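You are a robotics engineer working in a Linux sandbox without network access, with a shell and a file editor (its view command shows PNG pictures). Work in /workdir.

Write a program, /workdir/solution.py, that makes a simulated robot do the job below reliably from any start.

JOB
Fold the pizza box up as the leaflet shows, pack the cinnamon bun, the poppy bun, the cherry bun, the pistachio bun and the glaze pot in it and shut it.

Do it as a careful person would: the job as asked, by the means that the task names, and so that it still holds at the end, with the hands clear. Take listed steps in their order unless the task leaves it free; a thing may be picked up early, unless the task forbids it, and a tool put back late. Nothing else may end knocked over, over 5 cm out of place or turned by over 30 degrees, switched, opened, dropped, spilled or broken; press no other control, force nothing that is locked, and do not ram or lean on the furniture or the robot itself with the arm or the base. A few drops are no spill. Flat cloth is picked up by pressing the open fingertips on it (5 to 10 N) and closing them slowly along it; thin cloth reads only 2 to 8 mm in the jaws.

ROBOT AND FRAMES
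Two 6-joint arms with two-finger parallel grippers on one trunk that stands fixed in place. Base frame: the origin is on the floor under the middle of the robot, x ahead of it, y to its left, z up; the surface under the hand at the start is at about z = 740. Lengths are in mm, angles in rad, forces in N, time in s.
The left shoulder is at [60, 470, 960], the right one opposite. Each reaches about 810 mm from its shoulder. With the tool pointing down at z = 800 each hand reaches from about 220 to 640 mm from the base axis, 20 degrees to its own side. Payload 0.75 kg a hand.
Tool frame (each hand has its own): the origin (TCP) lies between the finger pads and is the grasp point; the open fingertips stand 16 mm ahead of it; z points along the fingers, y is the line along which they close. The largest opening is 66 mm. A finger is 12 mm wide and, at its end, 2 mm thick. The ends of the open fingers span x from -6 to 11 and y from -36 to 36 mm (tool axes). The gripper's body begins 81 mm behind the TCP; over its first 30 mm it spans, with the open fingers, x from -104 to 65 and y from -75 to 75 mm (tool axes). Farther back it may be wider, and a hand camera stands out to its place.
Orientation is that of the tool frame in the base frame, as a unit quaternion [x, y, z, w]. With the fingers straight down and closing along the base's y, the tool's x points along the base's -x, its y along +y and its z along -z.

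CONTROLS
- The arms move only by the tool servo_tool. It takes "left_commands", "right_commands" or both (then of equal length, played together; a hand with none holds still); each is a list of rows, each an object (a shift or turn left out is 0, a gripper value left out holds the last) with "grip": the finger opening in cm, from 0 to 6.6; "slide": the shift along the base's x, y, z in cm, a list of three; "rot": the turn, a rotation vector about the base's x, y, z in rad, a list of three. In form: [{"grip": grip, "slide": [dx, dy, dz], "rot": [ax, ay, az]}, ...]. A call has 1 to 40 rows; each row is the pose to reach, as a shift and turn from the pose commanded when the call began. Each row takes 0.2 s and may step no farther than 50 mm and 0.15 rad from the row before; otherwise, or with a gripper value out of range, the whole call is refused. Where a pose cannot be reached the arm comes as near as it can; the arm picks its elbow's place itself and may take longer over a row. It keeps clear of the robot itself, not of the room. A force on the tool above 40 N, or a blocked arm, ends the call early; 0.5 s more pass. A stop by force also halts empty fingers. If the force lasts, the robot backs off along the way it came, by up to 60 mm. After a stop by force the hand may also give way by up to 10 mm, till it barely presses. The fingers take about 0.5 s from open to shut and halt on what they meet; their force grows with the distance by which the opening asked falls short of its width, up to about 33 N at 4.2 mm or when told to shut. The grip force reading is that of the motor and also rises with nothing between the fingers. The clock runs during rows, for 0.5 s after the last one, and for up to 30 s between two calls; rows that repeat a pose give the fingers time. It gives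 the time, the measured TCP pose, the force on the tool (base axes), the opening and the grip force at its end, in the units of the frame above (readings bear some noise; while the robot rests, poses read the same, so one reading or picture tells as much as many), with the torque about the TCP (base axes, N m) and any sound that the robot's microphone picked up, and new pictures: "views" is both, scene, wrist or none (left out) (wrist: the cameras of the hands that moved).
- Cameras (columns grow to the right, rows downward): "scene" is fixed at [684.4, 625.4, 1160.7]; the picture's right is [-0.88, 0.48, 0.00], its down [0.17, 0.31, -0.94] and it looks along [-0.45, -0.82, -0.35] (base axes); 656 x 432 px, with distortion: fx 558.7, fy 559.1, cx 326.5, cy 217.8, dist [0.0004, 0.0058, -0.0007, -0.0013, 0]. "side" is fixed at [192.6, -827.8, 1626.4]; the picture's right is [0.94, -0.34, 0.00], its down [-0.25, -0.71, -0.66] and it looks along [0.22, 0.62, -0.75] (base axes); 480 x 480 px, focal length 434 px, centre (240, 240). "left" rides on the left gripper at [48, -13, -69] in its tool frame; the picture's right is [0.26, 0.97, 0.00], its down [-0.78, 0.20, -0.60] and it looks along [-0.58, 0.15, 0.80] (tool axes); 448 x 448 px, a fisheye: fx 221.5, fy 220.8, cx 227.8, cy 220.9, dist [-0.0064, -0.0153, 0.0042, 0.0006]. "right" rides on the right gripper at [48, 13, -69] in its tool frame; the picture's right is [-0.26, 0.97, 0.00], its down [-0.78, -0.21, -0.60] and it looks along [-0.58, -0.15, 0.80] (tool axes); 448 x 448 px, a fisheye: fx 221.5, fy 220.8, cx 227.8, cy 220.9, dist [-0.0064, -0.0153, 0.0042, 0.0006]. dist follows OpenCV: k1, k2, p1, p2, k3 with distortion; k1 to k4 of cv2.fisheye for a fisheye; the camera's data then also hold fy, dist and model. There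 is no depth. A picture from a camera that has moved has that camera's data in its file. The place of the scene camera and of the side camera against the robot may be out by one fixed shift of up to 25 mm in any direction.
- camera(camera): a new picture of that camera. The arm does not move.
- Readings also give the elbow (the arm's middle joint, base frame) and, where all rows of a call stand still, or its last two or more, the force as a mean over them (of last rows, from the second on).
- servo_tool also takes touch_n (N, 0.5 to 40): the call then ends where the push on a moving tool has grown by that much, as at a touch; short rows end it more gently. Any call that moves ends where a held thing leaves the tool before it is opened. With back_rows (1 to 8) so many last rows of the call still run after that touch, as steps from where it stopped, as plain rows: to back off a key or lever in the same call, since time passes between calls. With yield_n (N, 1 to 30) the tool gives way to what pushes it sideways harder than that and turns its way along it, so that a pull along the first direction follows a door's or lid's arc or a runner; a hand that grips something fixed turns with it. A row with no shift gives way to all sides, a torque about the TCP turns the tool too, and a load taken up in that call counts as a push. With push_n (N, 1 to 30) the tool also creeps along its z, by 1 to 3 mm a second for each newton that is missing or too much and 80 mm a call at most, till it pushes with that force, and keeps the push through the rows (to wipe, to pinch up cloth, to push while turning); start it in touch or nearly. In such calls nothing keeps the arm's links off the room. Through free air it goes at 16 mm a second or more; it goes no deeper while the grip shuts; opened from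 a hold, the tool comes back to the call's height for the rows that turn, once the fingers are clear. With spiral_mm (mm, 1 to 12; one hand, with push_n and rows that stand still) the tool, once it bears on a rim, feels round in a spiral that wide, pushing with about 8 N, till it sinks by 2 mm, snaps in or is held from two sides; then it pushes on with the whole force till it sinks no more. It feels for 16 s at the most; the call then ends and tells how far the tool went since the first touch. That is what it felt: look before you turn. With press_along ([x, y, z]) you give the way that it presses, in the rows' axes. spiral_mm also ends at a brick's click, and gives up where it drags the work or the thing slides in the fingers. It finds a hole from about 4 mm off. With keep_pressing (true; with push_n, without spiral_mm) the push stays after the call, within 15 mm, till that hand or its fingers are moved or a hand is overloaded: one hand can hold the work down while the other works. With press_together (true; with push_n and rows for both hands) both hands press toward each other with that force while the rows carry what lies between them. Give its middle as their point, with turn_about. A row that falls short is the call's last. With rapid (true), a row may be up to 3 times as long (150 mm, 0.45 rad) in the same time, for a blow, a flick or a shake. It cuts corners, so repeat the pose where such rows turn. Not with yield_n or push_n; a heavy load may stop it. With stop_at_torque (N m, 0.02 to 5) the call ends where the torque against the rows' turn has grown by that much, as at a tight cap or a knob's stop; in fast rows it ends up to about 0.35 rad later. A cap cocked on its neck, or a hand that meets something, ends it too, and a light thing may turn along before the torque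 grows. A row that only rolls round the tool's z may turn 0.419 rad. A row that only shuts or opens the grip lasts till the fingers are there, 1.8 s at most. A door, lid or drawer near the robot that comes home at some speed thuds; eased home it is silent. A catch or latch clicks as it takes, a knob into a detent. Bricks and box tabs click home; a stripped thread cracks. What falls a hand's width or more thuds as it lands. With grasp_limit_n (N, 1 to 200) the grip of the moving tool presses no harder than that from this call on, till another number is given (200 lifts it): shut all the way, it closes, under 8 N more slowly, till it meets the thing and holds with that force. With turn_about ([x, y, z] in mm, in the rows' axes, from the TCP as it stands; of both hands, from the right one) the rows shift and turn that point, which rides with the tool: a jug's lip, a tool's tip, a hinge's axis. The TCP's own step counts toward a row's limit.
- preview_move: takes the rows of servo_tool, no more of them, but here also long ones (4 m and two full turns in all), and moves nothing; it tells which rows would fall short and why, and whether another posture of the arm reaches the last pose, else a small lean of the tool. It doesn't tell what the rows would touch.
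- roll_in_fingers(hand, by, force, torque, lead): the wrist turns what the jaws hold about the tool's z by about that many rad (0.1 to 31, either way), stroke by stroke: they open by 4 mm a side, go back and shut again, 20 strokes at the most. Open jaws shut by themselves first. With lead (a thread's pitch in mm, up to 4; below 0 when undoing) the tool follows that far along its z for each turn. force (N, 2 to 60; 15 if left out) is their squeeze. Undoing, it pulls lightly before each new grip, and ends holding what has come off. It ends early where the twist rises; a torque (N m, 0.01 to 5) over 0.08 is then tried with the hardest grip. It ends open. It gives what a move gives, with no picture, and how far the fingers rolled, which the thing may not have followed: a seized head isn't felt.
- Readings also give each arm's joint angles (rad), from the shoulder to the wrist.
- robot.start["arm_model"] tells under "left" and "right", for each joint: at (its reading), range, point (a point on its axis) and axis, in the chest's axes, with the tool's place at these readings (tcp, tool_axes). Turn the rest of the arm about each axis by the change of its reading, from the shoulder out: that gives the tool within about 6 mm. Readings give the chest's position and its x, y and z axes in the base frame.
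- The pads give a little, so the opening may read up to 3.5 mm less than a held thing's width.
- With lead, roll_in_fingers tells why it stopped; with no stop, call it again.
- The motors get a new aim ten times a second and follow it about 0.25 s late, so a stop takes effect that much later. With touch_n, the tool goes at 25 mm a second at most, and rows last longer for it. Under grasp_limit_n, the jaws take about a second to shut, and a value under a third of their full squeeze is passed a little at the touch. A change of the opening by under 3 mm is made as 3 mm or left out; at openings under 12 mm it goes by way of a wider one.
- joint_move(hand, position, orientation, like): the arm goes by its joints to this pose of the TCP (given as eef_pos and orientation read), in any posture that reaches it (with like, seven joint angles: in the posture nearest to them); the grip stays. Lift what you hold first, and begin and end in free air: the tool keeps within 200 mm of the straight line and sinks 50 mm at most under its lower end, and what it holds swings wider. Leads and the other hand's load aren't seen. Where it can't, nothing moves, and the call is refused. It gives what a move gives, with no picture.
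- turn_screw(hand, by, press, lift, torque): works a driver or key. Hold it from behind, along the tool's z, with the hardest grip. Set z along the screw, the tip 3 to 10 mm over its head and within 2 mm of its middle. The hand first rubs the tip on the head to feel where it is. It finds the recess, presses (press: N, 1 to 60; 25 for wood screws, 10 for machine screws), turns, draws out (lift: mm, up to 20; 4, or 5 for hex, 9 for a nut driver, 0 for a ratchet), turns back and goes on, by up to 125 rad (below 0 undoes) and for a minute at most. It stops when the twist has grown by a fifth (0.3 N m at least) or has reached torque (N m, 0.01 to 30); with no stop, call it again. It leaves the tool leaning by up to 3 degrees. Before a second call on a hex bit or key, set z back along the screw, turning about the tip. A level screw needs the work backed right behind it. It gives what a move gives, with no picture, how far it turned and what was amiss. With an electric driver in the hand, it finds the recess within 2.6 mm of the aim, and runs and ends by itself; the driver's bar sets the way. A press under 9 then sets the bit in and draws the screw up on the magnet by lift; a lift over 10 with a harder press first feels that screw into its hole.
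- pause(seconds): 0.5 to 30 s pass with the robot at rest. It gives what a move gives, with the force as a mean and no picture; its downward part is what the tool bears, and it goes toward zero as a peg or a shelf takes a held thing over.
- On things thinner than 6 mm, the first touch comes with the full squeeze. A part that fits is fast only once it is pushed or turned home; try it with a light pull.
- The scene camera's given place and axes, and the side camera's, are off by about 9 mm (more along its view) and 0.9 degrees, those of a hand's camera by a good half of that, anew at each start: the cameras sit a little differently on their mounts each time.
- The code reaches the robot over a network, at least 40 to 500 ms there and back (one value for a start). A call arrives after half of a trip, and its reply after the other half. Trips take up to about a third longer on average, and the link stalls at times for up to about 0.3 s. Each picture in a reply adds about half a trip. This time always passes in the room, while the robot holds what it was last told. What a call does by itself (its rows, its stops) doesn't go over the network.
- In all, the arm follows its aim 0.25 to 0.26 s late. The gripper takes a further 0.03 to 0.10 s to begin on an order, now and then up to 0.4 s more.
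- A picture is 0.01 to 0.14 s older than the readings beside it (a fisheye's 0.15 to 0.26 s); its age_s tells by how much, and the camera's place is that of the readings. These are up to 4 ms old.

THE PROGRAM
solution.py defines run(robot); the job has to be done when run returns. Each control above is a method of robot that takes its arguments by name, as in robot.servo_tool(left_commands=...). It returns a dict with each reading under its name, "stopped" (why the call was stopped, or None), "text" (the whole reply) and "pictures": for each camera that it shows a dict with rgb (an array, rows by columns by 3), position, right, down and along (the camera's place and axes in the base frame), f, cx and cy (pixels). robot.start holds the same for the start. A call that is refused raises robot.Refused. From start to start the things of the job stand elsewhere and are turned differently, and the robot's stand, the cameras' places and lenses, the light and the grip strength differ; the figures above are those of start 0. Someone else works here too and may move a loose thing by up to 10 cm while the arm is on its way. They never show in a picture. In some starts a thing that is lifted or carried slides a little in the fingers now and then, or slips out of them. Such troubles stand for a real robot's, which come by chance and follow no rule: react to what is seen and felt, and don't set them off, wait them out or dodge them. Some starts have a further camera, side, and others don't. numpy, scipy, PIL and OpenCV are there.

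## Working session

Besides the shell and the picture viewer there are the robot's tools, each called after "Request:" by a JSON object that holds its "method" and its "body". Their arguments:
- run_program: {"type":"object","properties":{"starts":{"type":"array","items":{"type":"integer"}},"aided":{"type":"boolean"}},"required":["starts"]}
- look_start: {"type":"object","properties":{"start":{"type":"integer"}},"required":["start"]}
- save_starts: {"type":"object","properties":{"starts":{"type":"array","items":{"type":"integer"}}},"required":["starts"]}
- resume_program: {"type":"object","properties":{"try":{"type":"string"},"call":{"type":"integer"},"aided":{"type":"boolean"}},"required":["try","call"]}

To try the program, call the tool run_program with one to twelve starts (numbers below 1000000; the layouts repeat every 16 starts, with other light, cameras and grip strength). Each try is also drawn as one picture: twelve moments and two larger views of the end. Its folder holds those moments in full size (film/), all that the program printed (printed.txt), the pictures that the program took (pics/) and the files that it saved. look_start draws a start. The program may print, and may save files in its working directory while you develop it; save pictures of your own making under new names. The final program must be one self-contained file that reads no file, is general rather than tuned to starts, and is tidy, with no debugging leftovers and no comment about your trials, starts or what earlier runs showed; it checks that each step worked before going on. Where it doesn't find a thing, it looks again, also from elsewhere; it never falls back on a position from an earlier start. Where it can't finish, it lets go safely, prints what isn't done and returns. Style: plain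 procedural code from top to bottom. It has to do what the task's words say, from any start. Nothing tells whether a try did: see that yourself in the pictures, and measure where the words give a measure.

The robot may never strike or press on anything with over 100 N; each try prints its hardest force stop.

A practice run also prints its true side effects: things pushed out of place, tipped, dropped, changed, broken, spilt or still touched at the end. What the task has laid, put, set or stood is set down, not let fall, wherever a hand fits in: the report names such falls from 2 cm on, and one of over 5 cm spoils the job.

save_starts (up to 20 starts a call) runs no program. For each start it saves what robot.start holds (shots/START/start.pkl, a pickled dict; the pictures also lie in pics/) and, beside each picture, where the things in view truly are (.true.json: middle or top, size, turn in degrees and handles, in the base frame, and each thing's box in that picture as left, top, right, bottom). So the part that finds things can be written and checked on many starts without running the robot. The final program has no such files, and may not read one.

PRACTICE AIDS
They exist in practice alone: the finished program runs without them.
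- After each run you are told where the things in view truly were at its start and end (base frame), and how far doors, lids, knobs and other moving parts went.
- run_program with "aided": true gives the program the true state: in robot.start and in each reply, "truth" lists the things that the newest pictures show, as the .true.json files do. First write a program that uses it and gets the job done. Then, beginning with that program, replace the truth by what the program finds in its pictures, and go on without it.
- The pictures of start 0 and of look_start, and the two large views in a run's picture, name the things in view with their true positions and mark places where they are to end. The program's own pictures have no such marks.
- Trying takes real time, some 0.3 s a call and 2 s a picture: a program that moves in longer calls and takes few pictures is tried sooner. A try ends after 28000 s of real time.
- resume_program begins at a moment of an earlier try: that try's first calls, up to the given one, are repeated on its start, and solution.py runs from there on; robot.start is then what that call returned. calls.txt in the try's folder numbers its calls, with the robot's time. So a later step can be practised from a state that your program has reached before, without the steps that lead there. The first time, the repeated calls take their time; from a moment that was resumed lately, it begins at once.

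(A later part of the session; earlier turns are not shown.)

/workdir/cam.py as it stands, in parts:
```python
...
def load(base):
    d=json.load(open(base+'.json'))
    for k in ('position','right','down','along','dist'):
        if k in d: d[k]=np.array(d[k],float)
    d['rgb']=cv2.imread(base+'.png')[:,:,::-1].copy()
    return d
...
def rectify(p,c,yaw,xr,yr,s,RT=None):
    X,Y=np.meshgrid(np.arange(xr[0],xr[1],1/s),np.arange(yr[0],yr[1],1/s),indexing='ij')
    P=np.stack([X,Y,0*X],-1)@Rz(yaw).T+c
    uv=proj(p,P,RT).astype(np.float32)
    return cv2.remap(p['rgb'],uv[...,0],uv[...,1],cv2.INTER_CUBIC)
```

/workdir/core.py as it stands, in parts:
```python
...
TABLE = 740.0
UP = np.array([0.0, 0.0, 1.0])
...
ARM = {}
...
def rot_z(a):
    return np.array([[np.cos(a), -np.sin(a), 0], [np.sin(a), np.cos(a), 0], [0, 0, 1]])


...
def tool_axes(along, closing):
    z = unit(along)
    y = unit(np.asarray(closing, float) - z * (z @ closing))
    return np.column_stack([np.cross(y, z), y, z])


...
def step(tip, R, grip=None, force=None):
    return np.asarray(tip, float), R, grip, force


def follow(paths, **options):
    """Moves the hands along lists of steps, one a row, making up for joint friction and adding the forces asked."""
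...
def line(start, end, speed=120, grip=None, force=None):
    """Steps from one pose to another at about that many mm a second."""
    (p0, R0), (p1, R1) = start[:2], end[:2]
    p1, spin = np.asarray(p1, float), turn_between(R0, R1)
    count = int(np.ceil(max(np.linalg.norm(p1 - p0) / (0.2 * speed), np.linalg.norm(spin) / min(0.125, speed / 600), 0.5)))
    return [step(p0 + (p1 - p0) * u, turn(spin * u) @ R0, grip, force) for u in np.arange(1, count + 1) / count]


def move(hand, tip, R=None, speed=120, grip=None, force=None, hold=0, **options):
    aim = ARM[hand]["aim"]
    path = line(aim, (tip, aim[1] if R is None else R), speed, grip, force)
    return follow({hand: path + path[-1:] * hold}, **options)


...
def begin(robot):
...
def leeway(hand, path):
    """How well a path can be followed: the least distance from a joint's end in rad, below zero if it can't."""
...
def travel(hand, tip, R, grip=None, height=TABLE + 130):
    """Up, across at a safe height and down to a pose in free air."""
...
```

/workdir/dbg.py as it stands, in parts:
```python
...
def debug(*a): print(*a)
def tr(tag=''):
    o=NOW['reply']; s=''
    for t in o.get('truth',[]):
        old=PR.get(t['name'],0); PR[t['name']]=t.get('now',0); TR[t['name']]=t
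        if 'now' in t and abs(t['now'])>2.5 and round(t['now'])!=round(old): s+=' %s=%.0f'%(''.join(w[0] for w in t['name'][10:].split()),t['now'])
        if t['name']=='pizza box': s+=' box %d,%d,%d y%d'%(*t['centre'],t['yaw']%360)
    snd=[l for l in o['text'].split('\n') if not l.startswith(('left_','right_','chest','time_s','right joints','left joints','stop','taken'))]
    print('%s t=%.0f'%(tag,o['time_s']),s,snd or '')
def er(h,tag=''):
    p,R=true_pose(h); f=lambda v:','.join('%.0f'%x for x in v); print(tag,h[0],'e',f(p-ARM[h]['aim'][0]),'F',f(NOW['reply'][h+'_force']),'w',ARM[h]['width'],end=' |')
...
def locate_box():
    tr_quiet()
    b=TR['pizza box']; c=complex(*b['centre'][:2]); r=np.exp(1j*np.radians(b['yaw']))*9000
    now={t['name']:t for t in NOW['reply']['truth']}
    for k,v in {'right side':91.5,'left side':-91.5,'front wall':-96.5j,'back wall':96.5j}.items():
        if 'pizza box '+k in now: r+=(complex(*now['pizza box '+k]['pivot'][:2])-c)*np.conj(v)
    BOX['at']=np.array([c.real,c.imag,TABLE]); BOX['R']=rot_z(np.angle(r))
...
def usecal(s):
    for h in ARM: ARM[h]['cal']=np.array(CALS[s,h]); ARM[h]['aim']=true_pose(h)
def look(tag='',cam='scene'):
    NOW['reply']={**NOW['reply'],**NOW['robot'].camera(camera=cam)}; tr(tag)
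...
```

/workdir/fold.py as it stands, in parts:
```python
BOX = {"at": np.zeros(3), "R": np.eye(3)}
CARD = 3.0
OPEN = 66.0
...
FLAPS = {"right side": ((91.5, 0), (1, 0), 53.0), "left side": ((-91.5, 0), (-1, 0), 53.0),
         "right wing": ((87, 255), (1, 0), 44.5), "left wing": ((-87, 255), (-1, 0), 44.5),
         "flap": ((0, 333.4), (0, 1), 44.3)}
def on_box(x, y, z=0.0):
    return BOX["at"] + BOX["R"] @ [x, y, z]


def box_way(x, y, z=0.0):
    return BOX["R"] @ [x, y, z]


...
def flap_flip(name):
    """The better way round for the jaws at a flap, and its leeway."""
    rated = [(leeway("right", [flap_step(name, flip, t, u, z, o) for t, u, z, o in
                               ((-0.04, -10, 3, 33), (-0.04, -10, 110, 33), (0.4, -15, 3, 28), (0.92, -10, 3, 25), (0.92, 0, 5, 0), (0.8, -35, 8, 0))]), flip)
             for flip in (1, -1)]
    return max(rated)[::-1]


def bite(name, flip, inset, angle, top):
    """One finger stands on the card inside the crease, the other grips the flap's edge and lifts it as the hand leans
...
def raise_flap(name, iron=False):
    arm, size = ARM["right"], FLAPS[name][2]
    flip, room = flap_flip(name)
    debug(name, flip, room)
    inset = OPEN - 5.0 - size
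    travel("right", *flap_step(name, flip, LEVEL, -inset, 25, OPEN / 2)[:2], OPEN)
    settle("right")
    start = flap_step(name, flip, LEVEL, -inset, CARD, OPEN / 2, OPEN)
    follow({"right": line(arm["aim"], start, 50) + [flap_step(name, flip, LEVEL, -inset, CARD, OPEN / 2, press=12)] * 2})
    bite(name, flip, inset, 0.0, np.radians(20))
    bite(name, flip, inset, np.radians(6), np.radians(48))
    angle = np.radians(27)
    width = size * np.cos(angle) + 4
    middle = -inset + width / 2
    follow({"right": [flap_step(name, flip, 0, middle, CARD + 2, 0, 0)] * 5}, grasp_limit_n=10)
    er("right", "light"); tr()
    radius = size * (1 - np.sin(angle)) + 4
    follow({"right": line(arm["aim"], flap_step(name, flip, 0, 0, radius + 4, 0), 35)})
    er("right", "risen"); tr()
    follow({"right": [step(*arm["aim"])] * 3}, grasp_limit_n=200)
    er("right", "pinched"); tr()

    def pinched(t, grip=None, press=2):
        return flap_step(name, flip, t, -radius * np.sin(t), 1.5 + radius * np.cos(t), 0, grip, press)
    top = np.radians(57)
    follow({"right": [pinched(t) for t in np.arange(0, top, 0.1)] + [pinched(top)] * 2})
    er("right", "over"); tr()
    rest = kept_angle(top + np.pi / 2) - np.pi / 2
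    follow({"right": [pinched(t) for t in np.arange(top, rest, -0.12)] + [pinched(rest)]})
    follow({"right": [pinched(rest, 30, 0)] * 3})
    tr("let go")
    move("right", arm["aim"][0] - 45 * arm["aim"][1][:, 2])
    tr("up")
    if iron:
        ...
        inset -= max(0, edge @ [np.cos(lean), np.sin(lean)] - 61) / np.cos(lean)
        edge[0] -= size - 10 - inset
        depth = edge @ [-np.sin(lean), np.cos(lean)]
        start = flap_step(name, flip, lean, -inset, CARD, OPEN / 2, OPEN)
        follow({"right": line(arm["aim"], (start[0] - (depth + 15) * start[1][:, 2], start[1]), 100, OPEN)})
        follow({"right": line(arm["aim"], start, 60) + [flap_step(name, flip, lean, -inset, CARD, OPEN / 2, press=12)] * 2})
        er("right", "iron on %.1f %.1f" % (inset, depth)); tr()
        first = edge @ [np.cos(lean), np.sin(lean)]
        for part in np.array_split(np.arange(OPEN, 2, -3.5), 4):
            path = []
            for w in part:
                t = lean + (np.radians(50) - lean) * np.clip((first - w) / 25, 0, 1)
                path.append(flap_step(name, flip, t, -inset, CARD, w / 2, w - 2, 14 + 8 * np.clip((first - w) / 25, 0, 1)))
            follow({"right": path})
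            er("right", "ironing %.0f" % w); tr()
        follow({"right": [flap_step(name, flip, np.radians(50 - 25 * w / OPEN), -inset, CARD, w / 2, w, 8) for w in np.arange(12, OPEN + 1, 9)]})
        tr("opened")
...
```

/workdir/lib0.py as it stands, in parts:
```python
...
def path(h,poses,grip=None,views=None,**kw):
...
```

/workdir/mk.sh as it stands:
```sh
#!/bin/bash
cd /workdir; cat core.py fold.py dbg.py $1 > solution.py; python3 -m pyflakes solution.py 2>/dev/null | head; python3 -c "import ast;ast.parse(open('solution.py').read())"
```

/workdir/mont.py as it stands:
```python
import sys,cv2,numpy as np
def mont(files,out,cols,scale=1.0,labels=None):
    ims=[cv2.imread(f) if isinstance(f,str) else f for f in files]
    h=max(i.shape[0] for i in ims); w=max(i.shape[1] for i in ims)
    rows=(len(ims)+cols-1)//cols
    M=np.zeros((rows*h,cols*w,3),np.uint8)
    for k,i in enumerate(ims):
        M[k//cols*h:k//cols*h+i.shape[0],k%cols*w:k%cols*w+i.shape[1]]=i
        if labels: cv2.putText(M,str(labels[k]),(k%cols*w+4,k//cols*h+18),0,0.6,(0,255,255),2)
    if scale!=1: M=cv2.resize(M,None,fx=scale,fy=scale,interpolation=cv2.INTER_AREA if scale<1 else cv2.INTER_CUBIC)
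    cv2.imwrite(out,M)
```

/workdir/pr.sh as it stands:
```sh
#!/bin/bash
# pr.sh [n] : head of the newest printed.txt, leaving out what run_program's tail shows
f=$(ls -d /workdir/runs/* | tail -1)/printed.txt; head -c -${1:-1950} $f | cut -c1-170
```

Request:
{"method": "run_program", "body": {"starts": [0], "aided": true}}

```text
start 0: the program ran to its end; ended at 104 s after 53 calls; force stops 1, the hardest at 40 N; side effects: none; picture: runs/016_start0/film.png
truly, at the start (base frame, mm): pizza box middle [431.0, -176.0, 741.0], turned -175.0 degrees; cinnamon bun middle [328.0, 72.0, 762.0]; pizza box inside top [431.0, -178.0, 743.0], turned -175.0 degrees; poppy bun middle [294.0, 155.0, 762.0]; cherry bun middle [412.0, 106.0, 762.0]; pistachio bun middle [377.0, 189.0, 762.0]; glaze pot middle [495.0, 140.0, 764.0], turned -68.0 degrees; pizza box right front ear middle [302.0, -65.0, 741.0], turned to -0.0 degrees (shut 90.0, open 0.0); pizza box right side middle [313.0, -187.0, 741.0], turned to 0.0 degrees (shut 90.0, open 0.0); pizza box front wall middle [419.0, -54.0, 741.0], turned to -0.0 degrees (shut 90.0, open 0.0); pizza box wall top middle [416.0, -24.0, 741.0], turned to -0.0 degrees (shut 90.0, open 0.0); pizza box inner wall middle [414.0, 5.0, 741.0], turned to 0.0 degrees (shut 90.0, open 0.0); dark serving board middle [394.0, 148.0, 745.0], turned -68.0 degrees; pizza box right back ear middle [325.0, -309.0, 741.0], turned to 0.0 degrees (shut 90.0, open 0.0); pizza box back wall middle [442.0, -299.0, 741.0], turned to -0.0 degrees (shut 90.0, open 0.0); pizza box left front ear middle [537.0, -43.0, 741.0], turned to -0.0 degrees (shut 90.0, open 0.0)
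truly, at the end (base frame, mm): pizza box middle [459.0, -174.0, 742.0], turned -176.0 degrees; cinnamon bun middle [328.0, 72.0, 762.0]; pizza box inside top [459.0, -176.0, 743.0], turned -176.0 degrees; poppy bun middle [294.0, 156.0, 762.0]; cherry bun middle [412.0, 106.0, 762.0]; pistachio bun middle [377.0, 189.0, 762.0]; glaze pot middle [495.0, 140.0, 764.0], turned -68.0 degrees; pizza box right lid wing middle [391.0, -424.0, 762.0], turned to 92.1 degrees (shut 90.0, open 0.0); pizza box lid middle [477.0, -415.0, 741.0], turned to 0.0 degrees (shut 90.0, open 0.0); pizza box right back ear middle [360.0, -300.0, 767.0], turned to -30.0 degrees (shut 90.0, open 0.0); pizza box lid flap middle [485.0, -528.0, 742.0], turned to 0.5 degrees (shut 90.0, open 0.0); pizza box back wall middle [468.0, -297.0, 742.0], turned to -0.0 degrees (shut 90.0, open 0.0); pizza box left lid wing middle [584.0, -410.0, 742.0], turned to 1.2 degrees (shut 90.0, open 0.0); pizza box left back ear middle [586.0, -288.0, 742.0], turned to 0.2 degrees (shut 90.0, open 0.0); pizza box right side middle [366.0, -181.0, 768.0], turned to 85.5 degrees (shut 90.0, open 0.0); dark serving board middle [394.0, 148.0, 745.0], turned -68.0 degrees
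truly, parts that move: pizza box right front ear turns from 90 (shut) to 0 (open) degrees: -0 at the start, -65.7 to -0 on the way, -30.1 at the end; pizza box right side turns from 90 (shut) to 0 (open) degrees: 0 at the start, 0 to 157.2 on the way, 85.5 at the end; pizza box front wall turns from 90 (shut) to 0 (open) degrees: -0 at the start, -0 to 0.2 on the way, 0.2 at the end; pizza box wall top turns from 90 (shut) to 0 (open) degrees: -0 at the start, -0 to -0 on the way, 0 at the end; pizza box inner wall turns from 90 (shut) to 0 (open) degrees: 0 at the start, 0 to 0 on the way, 0 at the end; pizza box right back ear turns from 90 (shut) to 0 (open) degrees: 0 at the start, -65.6 to 0 on the way, -30 at the end; pizza box back wall turns from 90 (shut) to 0 (open) degrees: -0 at the start, -0.3 to 0.1 on the way, -0 at the end; pizza box left front ear turns from 90 (shut) to 0 (open) degrees: -0 at the start, -0 to -0 on the way, -0 at the end
| t=22  box 438,-178,742 y185 
risen r e 0,1,0 F -2,-0,-1 w 17.8 | t=25  box 465,-179,751 y183 rs=34 
pinched r e 3,1,3 F 2,1,-4 w 5.8 | t=26  box 451,-177,742 y184 rs=68 
over r e 2,1,9 F -10,-6,15 w 3.0 | t=29  box 431,-176,741 y185 rs=139 rbe=-5 rfe=-4 
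let go t=34  box 432,-178,741 y184 rs=74 
up t=35  box 432,-178,741 y184 
iron on 28.8 21.5 r e -1,-0,-1 F 2,-1,17 w 65.0 | t=39  box 432,-178,741 y184 
ironing 52 r e -1,-1,-1 F -12,-8,20 w 48.4 | t=41  box 431,-178,741 y184 rs=94 
ironing 34 r e -3,-1,-2 F -9,-8,26 w 29.5 | t=43  box 431,-178,741 y184 rs=122 
SHORT ['stopped in row 5 (right hand): the held thing left the tool; the commanded pose is now the measured one']
ironing 17 r e 0,0,0 F -7,-4,0 w 12.8 | t=46  box 431,-177,742 y184 rs=147 rbe=-28 rfe=-28 
ironing 3 r e 1,3,3 F -16,-10,23 w 8.8 | t=48  box 438,-173,741 y184 rs=157 rbe=-66 rfe=-66 
opened t=50  box 447,-172,741 y184 rs=86 rbe=-30 rfe=-30 
ironed t=51  box 447,-172,741 y184 
 t=51  box 447,-172,741 y184 
right wing 1 0.19343339422236172
closed 60.0 r e -1,-0,0 F -11,-0,16 w 59.8 | t=62  box 446,-173,742 y184 
top 57.9 r e 0,-0,0 F -13,-1,17 w 57.6 | t=64  box 447,-173,742 y184 rlw=30 
back r e 0,0,0 F 6,-1,2 w 65.5 | t=66  box 448,-172,742 y184 rlw=10 
closed 59.9 r e -1,0,0 F -11,-2,16 w 58.8 | t=68  box 448,-173,742 y184 
top 51.2 r e -0,-0,-0 F -15,-1,21 w 47.5 | t=71  box 448,-173,742 y184 rlw=76 
back r e 2,1,0 F 9,1,-1 w 66.0 | t=75  box 448,-173,742 y184 rlw=36 
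light r e 2,-0,1 F -6,-2,3 w 42.4 | t=77  box 452,-171,742 y185 rlw=35 
risen r e 2,-0,1 F 2,-1,-1 w 15.6 | t=79  box 462,-172,751 y185 rlw=50 
pinched r e 2,-0,2 F -1,0,-5 w 1.9 | t=80  box 455,-175,746 y183 rlw=86 
over r e 2,-0,-1 F -14,-2,8 w 1.9 | t=83  box 454,-175,742 y184 rlw=145 
let go t=88  box 449,-175,741 y183 rlw=76 
up t=89  box 449,-175,741 y183 
iron on 34.5 12.2 r e 2,-0,-1 F 1,-1,20 w 64.2 | t=92  box 449,-175,742 y183 
ironing 52 r e 0,0,-1 F -12,-1,21 w 48.1 | t=94  box 448,-175,742 y183 rlw=97 
ironing 34 r e -0,-0,-2 F -18,-2,29 w 29.8 | t=96  box 448,-175,742 y183 rlw=127 
ironing 17 r e -1,-1,-1 F -10,-1,27 w 12.4 | t=98  box 448,-175,742 y183 rlw=158 
SHORT ['stopped in row 4 (right hand): the force on the tool passed its limit at 40 N (the readings are from after the stop); the commanded pose is now the me']
ironing 3 r e 0,0,0 F 7,1,3 w 7.0 | t=100  box 448,-175,742 y183 rlw=167 
opened t=102  box 459,-174,742 y184 rlw=92 
ironed t=104  box 459,-174,742 y184 
 t=104  box 459,-174,742 y184
```

```bash
cd /workdir && ./pr.sh
```

```text
 t=0  box 431,-176,741 y185 
right side -1 0.05113498960686963
closed 60.0 r e -1,-1,-0 F -8,-6,18 w 60.4 | t=8  box 430,-176,741 y185 
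top 59.0 r e -1,-0,0 F -11,-10,18 w 58.9 | t=10  box 430,-176,741 y185 rs=26 
back r e 0,-0,-1 F 5,7,1 w 66.0 | t=12  box 432,-176,741 y185 rs=7 
closed 59.9 r e -1,-1,-1 F -6,-5,17 w 58.9 | t=14  box 431,-176,741 y185 rs=8 
top 54.2 r e -2,0,0 F -16,-11,22 w 50.5 | t=17  box 433,-175,742 y185 rs=60 
back r e -0,1,-1 F 6,8,-2 w 66.0 | t=21  box 435,-177,741 y185 rs=27 
light r e -0,0,0 F -7,-6,2 w 44.5 | t=22  box 438,-178,742 y185 
risen r e 0,1,0 F -2,-0,-1 w 17.8 | t=25  box 465,-179,751 y183 rs=34 
pinched r e 3,1,3 F 2,1,-4 w 5.8 | t=26  box 451,-177,742 y184 rs=68 
over r e 2,1,9 F -10,-6,15 w 3.0 | t=29  box 431,-176,741 y185 rs=139 rbe=-5 rfe=-4 
let go t=34  box 432,-178,741 y184 rs=74 
up t=35  box 432,-178,741 y184 
iron on 28.8 21.5 r e -1,-0,-1 F 2,-1,17 w 65.0 | t=39  box 432,-178,741 y184 
ironing 52 r e -1,-1,-1 F -12,-8,20 w 48.4 | t=41  box 431,-178,741 y184 rs=94 
ironing 34 r e -3,-1,-2 F -9,-8,26 w 29.5 | t=43  box 431,-1
```

```bash
cd /workdir && python3 - <<'E'
s=open('fold.py').read()
a=s.index("    bite(name, flip, inset, 0.0, np.radians(20))"); b=s.index("    width = size * np.cos(angle) + 4")
s=s[:a]+'''    wide = size > 50
    for angle, top in ((0, 20), (6, 48), (27, 48))[:3 if wide else 2]:
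        bite(name, flip, inset, np.radians(angle), np.radians(top))
    angle = np.radians(38 if wide else 34)
'''+s[b:]
s=s.replace("    top = np.radians(57)\n","    top = np.radians(50 if wide else 57)\n")
s=s.replace("np.arange(OPEN, 2, -3.5), 4)","np.arange(OPEN, 9, -3.5), 1)")
s+='''

def ear_step(corner, flip, swing, width, z=CARD, press=0.0):
    """One finger stands on the floor inside a corner; the other is swung round it, from outside the side wall inward."""
    sx, sy = corner
    way = box_way(sx * np.cos(swing), sy * np.sin(swing))
    R = tool_axes(np.sin(0.06) * way - np.cos(0.06) * UP, flip * way)
    return step(on_box(68 * sx, 66 * sy, z) + flip * width / 2 * R[:, 1] - 3.5 * R[:, 0], R, width, -press * UP)


EAR_SWEEP = [(np.radians(a), np.interp(a, (27, 50, 70, 90, 115, 135), (66, 64, 54, 41, 22, 5))) for a in range(27, 136, 6)]


def fold_ear(corner):
    arm = ARM["right"]
    room, flip = max((leeway("right", [ear_step(corner, flip, *EAR_SWEEP[0], 100)] + [ear_step(corner, flip, *s) for s in EAR_SWEEP]), flip) for flip in (1, -1))
    debug("ear", corner, flip, room)
    travel("right", *ear_step(corner, flip, *EAR_SWEEP[0], 75)[:2], OPEN, TABLE + 90)
    follow({"right": line(arm["aim"], ear_step(corner, flip, *EAR_SWEEP[0]), 70) + [ear_step(corner, flip, *EAR_SWEEP[0], press=12)] * 2}, views="wrist")
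    er("right", "down"); tr()
    for part in np.array_split(np.arange(len(EAR_SWEEP)), 3):
        follow({"right": [ear_step(corner, flip, *EAR_SWEEP[i], press=14) for i in part]}, views="wrist")
        er("right", "swept"); tr()
    back = [(np.radians(a), w) for a, w in ((128, 16), (121, 26), (114, 36), (107, 46), (100, 54), (93, 62))]
    follow({"right": [ear_step(corner, flip, *s, press=10) for s in back]})
    tr("opened")
    move("right", arm["aim"][0] + 75 * UP)
    tr("up")
'''
open('fold.py','w').write(s)
E
cat > tmp/r.py <<'E'
def run(robot):
    begin(robot); tr(); usecal(0); locate_box()
    raise_flap('right side'); look()
    locate_box(); fold_ear((1,-1)); look()
    locate_box(); fold_ear((1,1)); look()
    locate_box()
    raise_flap('left side'); look()
    locate_box(); fold_ear((-1,1)); look()
    locate_box(); fold_ear((-1,-1)); look()
E
./mk.sh tmp/r.py
```

```text
(no output)
```

Request:
{"method": "run_program", "body": {"starts": [0], "aided": true}}

```text
start 0: the program crashed; ended at 112 s after 59 calls; force stops 0; side effects: none; picture: runs/017_start0/film.png
truly, at the start (base frame, mm): pizza box middle [431.0, -176.0, 741.0], turned -175.0 degrees; cinnamon bun middle [328.0, 72.0, 762.0]; pizza box inside top [431.0, -178.0, 743.0], turned -175.0 degrees; poppy bun middle [294.0, 155.0, 762.0]; cherry bun middle [412.0, 106.0, 762.0]; pistachio bun middle [377.0, 189.0, 762.0]; glaze pot middle [495.0, 140.0, 764.0], turned -68.0 degrees; pizza box right front ear middle [302.0, -65.0, 741.0], turned to -0.0 degrees (shut 90.0, open 0.0); pizza box right side middle [313.0, -187.0, 741.0], turned to 0.0 degrees (shut 90.0, open 0.0); pizza box front wall middle [419.0, -54.0, 741.0], turned to -0.0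 degrees (shut 90.0, open 0.0); pizza box wall top middle [416.0, -24.0, 741.0], turned to -0.0 degrees (shut 90.0, open 0.0); pizza box inner wall middle [414.0, 5.0, 741.0], turned to 0.0 degrees (shut 90.0, open 0.0); dark serving board middle [394.0, 148.0, 745.0], turned -68.0 degrees; pizza box right back ear middle [325.0, -309.0, 741.0], turned to 0.0 degrees (shut 90.0, open 0.0); pizza box back wall middle [442.0, -299.0, 741.0], turned to -0.0 degrees (shut 90.0, open 0.0); pizza box left front ear middle [537.0, -43.0, 741.0], turned to -0.0 degrees (shut 90.0, open 0.0)
truly, at the end (base frame, mm): pizza box middle [440.0, -186.0, 741.0], turned 175.0 degrees; cinnamon bun middle [326.0, 74.0, 762.0]; pizza box inside top [440.0, -188.0, 743.0], turned 175.0 degrees; poppy bun middle [293.0, 158.0, 762.0]; cherry bun middle [410.0, 107.0, 762.0]; pistachio bun middle [377.0, 190.0, 762.0]; glaze pot middle [494.0, 140.0, 764.0], turned -68.0 degrees; pizza box left side middle [539.0, -194.0, 767.0], turned to 73.2 degrees (shut 90.0, open 0.0); pizza box left front ear middle [549.0, -72.0, 767.0], turned to -0.8 degrees (shut 90.0, open 0.0); pizza box left back ear middle [529.0, -316.0, 767.0], turned to -0.9 degrees (shut 90.0, open 0.0); pizza box front wall middle [450.0, -63.0, 742.0], turned to 0.0 degrees (shut 90.0, open 0.0); pizza box back wall middle [430.0, -309.0, 742.0], turned to 0.0 degrees (shut 90.0, open 0.0); pizza box wall top middle [452.0, -34.0, 742.0], turned to 0.5 degrees (shut 90.0, open 0.0); pizza box right side middle [340.0, -178.0, 767.0], turned to 71.2 degrees (shut 90.0, open 0.0); pizza box right front ear middle [374.0, -75.0, 775.0], turned to 65.7 degrees (shut 90.0, open 0.0); pizza box inner wall middle [454.0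, -4.0, 742.0], turned to -0.0 degrees (shut 90.0, open 0.0)
truly, parts that move: pizza box right front ear turns from 90 (shut) to 0 (open) degrees: -0 at the start, -3.1 to 130.7 on the way, 65.7 at the end; pizza box right side turns from 90 (shut) to 0 (open) degrees: 0 at the start, 0 to 138.2 on the way, 71.2 at the end; pizza box front wall turns from 90 (shut) to 0 (open) degrees: -0 at the start, -0.1 to 0.2 on the way, 0 at the end; pizza box wall top turns from 90 (shut) to 0 (open) degrees: -0 at the start, -0 to 1.2 on the way, 0.5 at the end; pizza box inner wall turns from 90 (shut) to 0 (open) degrees: 0 at the start, 0 to 0 on the way, -0 at the end; pizza box right back ear turns from 90 (shut) to 0 (open) degrees: 0 at the start, -3.2 to 125.3 on the way, 64 at the end; pizza box back wall turns from 90 (shut) to 0 (open) degrees: -0 at the start, -0.2 to 0.2 on the way, 0 at the end; pizza box left front ear turns from 90 (shut) to 0 (open) degrees: -0 at the start, -4.8 to 0.2 on the way, -0.8 at the end
44  box 439,-175,741 y183 
swept r e 1,-0,-0 F -7,-8,19 w 58.0 | t=46  box 439,-174,741 y183 rfe=19 rs=96 
swept r e 1,1,0 F 8,12,4 w 33.4 | t=48  box 439,-187,741 y175 rfe=77 rs=86 
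swept r e -1,-0,-0 F 8,8,4 w 5.5 | t=51  box 437,-192,741 y176 rfe=131 rs=73 
opened t=53  box 438,-191,741 y177 rfe=66 rs=71 
up t=55  box 438,-191,741 y177 
 t=55  box 438,-191,741 y177 
ear (1, 1) -1 0.42091246222978185
down r e 0,-1,0 F -5,-1,17 w 65.5 | t=62  box 438,-191,741 y177 
swept r e -0,-2,0 F -7,-5,17 w 57.0 | t=64  box 438,-191,741 y177 rbe=20 rs=92 
swept r e 0,-4,-0 F -6,-10,19 w 33.8 | t=66  box 438,-191,741 y177 rbe=82 rs=89 
swept r e 1,-2,-0 F 6,1,6 w 5.4 | t=68  box 436,-188,741 y177 rbe=125 rs=73 
opened t=71  box 434,-184,741 y177 rbe=65 rs=71 
up t=72  box 434,-185,741 y177 
 t=72  box 434,-185,741 y177 
left side -1 0.10397366021112259
closed 60.0 r e 1,-0,0 F 19,9,6 w 60.6 | t=84  box 435,-185,741 y177 
top 59.2 r e -3,-2,-2 F 1,-1,4 w 49.4 | t=86  box 433,-185,741 y176 ls=6 
back r e -1,-0,-0 F -16,-8,16 w 65.2 | t=88  box 431,-185,741 y177 
closed 59.9 r e -0,0,0 F 16,7,8 w 52.8 | t=90  box 430,-185,741 y177 ls=7 
closed 54.9 r e 1,-0,-1 F 18,8,7 w 51.0 | t=92  box 429,-185,741 y177 
top 46.3 r e 1,-1,3 F -0,-3,21 w 49.4 | t=96  box 425,-185,741 y176 ls=57 rbe=64 
back r e -1,-0,-0 F -14,-7,15 w 65.8 | t=99  box 425,-186,741 y176 ls=25 
light r e -1,0,-2 F 6,3,-2 w 45.6 | t=101  box 425,-186,741 y176 ls=26 
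risen r e 1,-1,-7 F 15,10,-6 w 26.2 | t=102  box 402,-187,745 y177 ls=28 
pinched r e 0,2,4 F 10,6,2 w 9.8 | t=104  box 407,-184,741 y176 ls=53 
over r e 3,6,11 F -2,0,16 w 1.9 | t=107  box 448,-181,741 y173 ls=139 lfe=-5 lbe=-5 
let go t=112  box 440,-186,741 y175 ls=73 
Traceback (most recent call last):
  File "solution.py", line 460, in run
    raise_flap('left side'); look()
    ~~~~~~~~~~^^^^^^^^^^^^^
  File "solution.py", line 364, in raise_flap
    move("right", arm["aim"][0] - 45 * arm["aim"][1][:, 2])
    ~~~~^^^^^^^^^^^^^^^^^^^^^^^^^^^^^^^^^^^^^^^^^^^^^^^^^^^
  File "solution.py", line 196, in move
    return follow({hand: path + path[-1:] * hold}, **options)
  File "solution.py", line 172, in follow
    raise Stuck("a place is out of the %s hand's reach" % hand)
<run_path>.Stuck: a place is out of the right hand's reach
```

```bash
cd /workdir && ./pr.sh
```

```text
 t=0  box 431,-176,741 y185 
right side -1 0.05113498960686963
closed 60.0 r e -2,-1,-0 F -8,-6,18 w 60.3 | t=8  box 430,-176,741 y185 
top 58.9 r e -0,0,0 F -10,-10,18 w 58.8 | t=10  box 430,-176,741 y185 rs=26 
back r e 0,1,-0 F 4,5,2 w 65.7 | t=12  box 431,-176,741 y185 rs=7 
closed 59.9 r e -1,0,-0 F -9,-7,17 w 59.2 | t=14  box 430,-176,741 y185 
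top 54.5 r e -3,0,-1 F -15,-9,21 w 49.0 | t=17  box 435,-175,741 y185 rs=58 
back r e -1,2,-0 F 5,7,-1 w 66.0 | t=21  box 434,-177,741 y185 rs=27 
closed 54.9 r e 1,0,-0 F -6,-5,16 w 48.4 | t=23  box 432,-178,741 y185 rs=28 
light r e 1,1,1 F -6,-6,7 w 38.9 | t=24  box 442,-178,741 y184 rs=30 
risen r e 0,1,0 F -1,-1,-8 w 23.2 | t=26  box 465,-179,748 y182 
pinched r e 5,3,7 F 1,-1,-0 w 7.6 | t=27  box 459,-175,741 y184 rs=60 
over r e 8,2,10 F -5,-6,18 w 1.8 | t=30  box 428,-176,741 y185 rs=138 rbe=-3 rfe=-3 
let go t=35  box 439,-175,741 y183 rs=72 
up t=36  box 439,-175,741 y183 
 t=36  box 439,-175,741 y183 
ear (1, -1) 1 0.42266843092653655
down r e -0,-2,-1 F -3,-2,21 w 65.5 | t=44  box 439,-175,741 y183 
swept r e 1,-0,-0 F -7,-8,19 w 58.0 | t=46  box 439,-174,741 y183 rfe=19 rs=96 
swept r e 1,1,0 F 8,12,4 w 33.4 | t=48  box 439,-187,741 y175 rfe=77 rs=86 
swept r e -1,-0,-0 F 8,8,4 w 5.5 | t=51  box 437,-192,741 y176 rfe=131 rs=73 
opened t=53  box 438,-191,741 y177 rfe=66 rs=71 
up t=55  box 438,-191,741 y177 
 t=55  box 438,-191,741 y177 
ear (1, 1) -1 0.42091246222978185
down r e 0,-1,0 F -5,-1,17 w 65.5 | t=62  box 438,-191,741 y177 
swept r e -0,-2,0 F -7,-5,17 w 57.0 | t=64  box 438,-191,741 y177 rbe=20 rs=92 
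```

```bash
cd /workdir
cat > tmp/grid.py <<'E'
exec(open('core.py').read()+open('fold.py').read())
for h in ('left','right'): ARM[h]={'cal':np.zeros(15)}
def rate(x,y,yaw):
    BOX['at']=np.array([x,y,TABLE]); BOX['R']=rot_z(np.radians(yaw))
    r={n:flap_flip(n)[1] for n in FLAPS}
    for c in ((1,-1),(1,1),(-1,1),(-1,-1)):
        r[c]=max(leeway("right", [ear_step(c, flip, *EAR_SWEEP[0], 75)] + [ear_step(c, flip, *s) for s in EAR_SWEEP[::3]]) for flip in (1,-1))
    return r
for yaw in (150,165,180,195):
    print('yaw',yaw)
    for y in (-160,-200,-240,-280):
        s=''
        for x in (360,385,410,435,460,485):
            r=rate(x,y,yaw); k=min(r,key=r.get); s+=' %5.2f %-8s'%(r[k],str(k).replace(' ','')[:8])
        print(y,s)
L=[(431,-176,185),(346,-193,179),(433,-201,170),(392,-210,193),(489,-118,185),(448,-108,194),(490,-259,156),(422,-260,183),(349,-216,149),(433,-163,167),(478,-324,144),(360,-155,193),(432,-182,182),(379,-114,146),(329,-258,183),(439,-218,167)]
for i,l in enumerate(L):
    r=rate(*l); print(i,l,'%.2f %.2f'%(r['right side'],r['left side']))
E
python3 tmp/grid.py
```

```text
yaw 150
-160  -0.30 leftwing -0.21 rightwin -0.17 rightwin -0.17 rightwin -1.00 (-1,-1)  -1.00 (-1,-1) 
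-200  -0.30 leftwing -0.21 rightwin -0.17 rightwin -0.17 rightwin -0.17 rightwin -1.00 (-1,-1) 
-240  -1.00 leftwing -0.21 flap     -0.17 rightwin -0.17 rightwin -0.17 rightwin -0.01 (-1,-1) 
-280  -1.00 leftwing -1.00 leftwing -0.17 rightwin -0.17 rightwin -0.17 rightwin -0.04 leftwing
yaw 165
-160  -0.17 rightwin -0.17 rightwin -0.17 rightwin -0.06 (-1,-1)  -1.00 (-1,-1)  -1.00 leftside
-200  -0.17 rightwin -0.17 rightwin -0.17 rightwin -1.00 leftwing -1.00 leftwing -1.00 leftwing
-240  -0.17 rightwin -0.17 rightwin -1.00 leftwing -1.00 leftwing -1.00 leftwing -1.00 leftwing
-280  -1.00 leftwing -1.00 leftwing -1.00 leftwing -1.00 leftwing -1.00 leftwing -1.00 leftwing
yaw 180
-160  -1.00 leftwing -1.00 leftwing -1.00 leftwing -1.00 leftwing -1.00 leftside -1.00 rightsid
-200  -1.00 leftwing -1.00 leftwing -1.00 leftwing -1.00 leftwing -1.00 leftwing -1.00 leftside
-240  -1.00 leftwing -1.00 leftwing -1.00 leftwing -1.00 leftwing -1.00 leftwing -1.00 leftwing
-280  -1.00 leftwing -1.00 leftwing -1.00 leftwing -1.00 leftwing -1.00 leftwing -1.00 leftwing
yaw 195
-160  -1.00 leftwing -1.00 leftwing -1.00 leftwing -1.00 leftside -1.00 leftside -1.00 rightsid
-200  -1.00 leftwing -1.00 leftwing -1.00 leftside -1.00 leftside -1.00 leftside -1.00 leftside
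-240  -1.00 leftside -1.00 leftside -1.00 leftside -1.00 leftside -1.00 leftside -1.00 leftside
-280  -1.00 leftside -1.00 leftside -1.00 leftside -1.00 leftside -1.00 leftside -1.00 leftside
0 (431, -176, 185) 0.06 0.06
1 (346, -193, 179) -0.17 0.25
2 (433, -201, 170) 0.15 0.19
3 (392, -210, 193) 0.17 0.20
4 (489, -118, 185) -1.00 -1.00
5 (448, -108, 194) -1.00 -1.00
6 (490, -259, 156) 0.10 0.13
7 (422, -260, 183) 0.22 0.20
8 (349, -216, 149) -0.07 0.37
9 (433, -163, 167) 0.10 0.13
10 (478, -324, 144) 0.20 0.30
11 (360, -155, 193) -0.14 0.23
12 (432, -182, 182) 0.08 0.09
13 (379, -114, 146) 0.20 0.25
14 (329, -258, 183) -0.17 0.09
15 (439, -218, 167) 0.16 0.21
```

```bash
cd /workdir && cat > tmp/top.py <<'E'
import sys; sys.path.insert(0,'.')
from cam import *
from mont import mont
ims=[]
for s in range(16):
    f=glob.glob(f'shots/{s}/pics/*side.json') or glob.glob(f'shots/{s}/pics/*scene.json')
    p=load(f[0][:-5])
    im=rectify(p,np.array([0,0,740.]),0,(100,850),(-800,450),0.38)[::-1,::-1,::-1].copy()
    for x in range(200,801,100): cv2.line(im,(0,int((850-x)*.38)),(8,int((850-x)*.38)),(0,255,255),1); cv2.line(im,(465,int((850-x)*.38)),(475,int((850-x)*.38)),(0,255,255),1)
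    g=lambda x,y:(int((450-y)*.38),int((850-x)*.38))
    cv2.rectangle(im,g(410-145,-230+209),g(410+145,-230-378),(0,0,255),1)
    ims.append(im)
mont(ims,'tmp/a.png',4,1,list(range(16)))
E
python3 tmp/top.py
```

```text
(no output)
```

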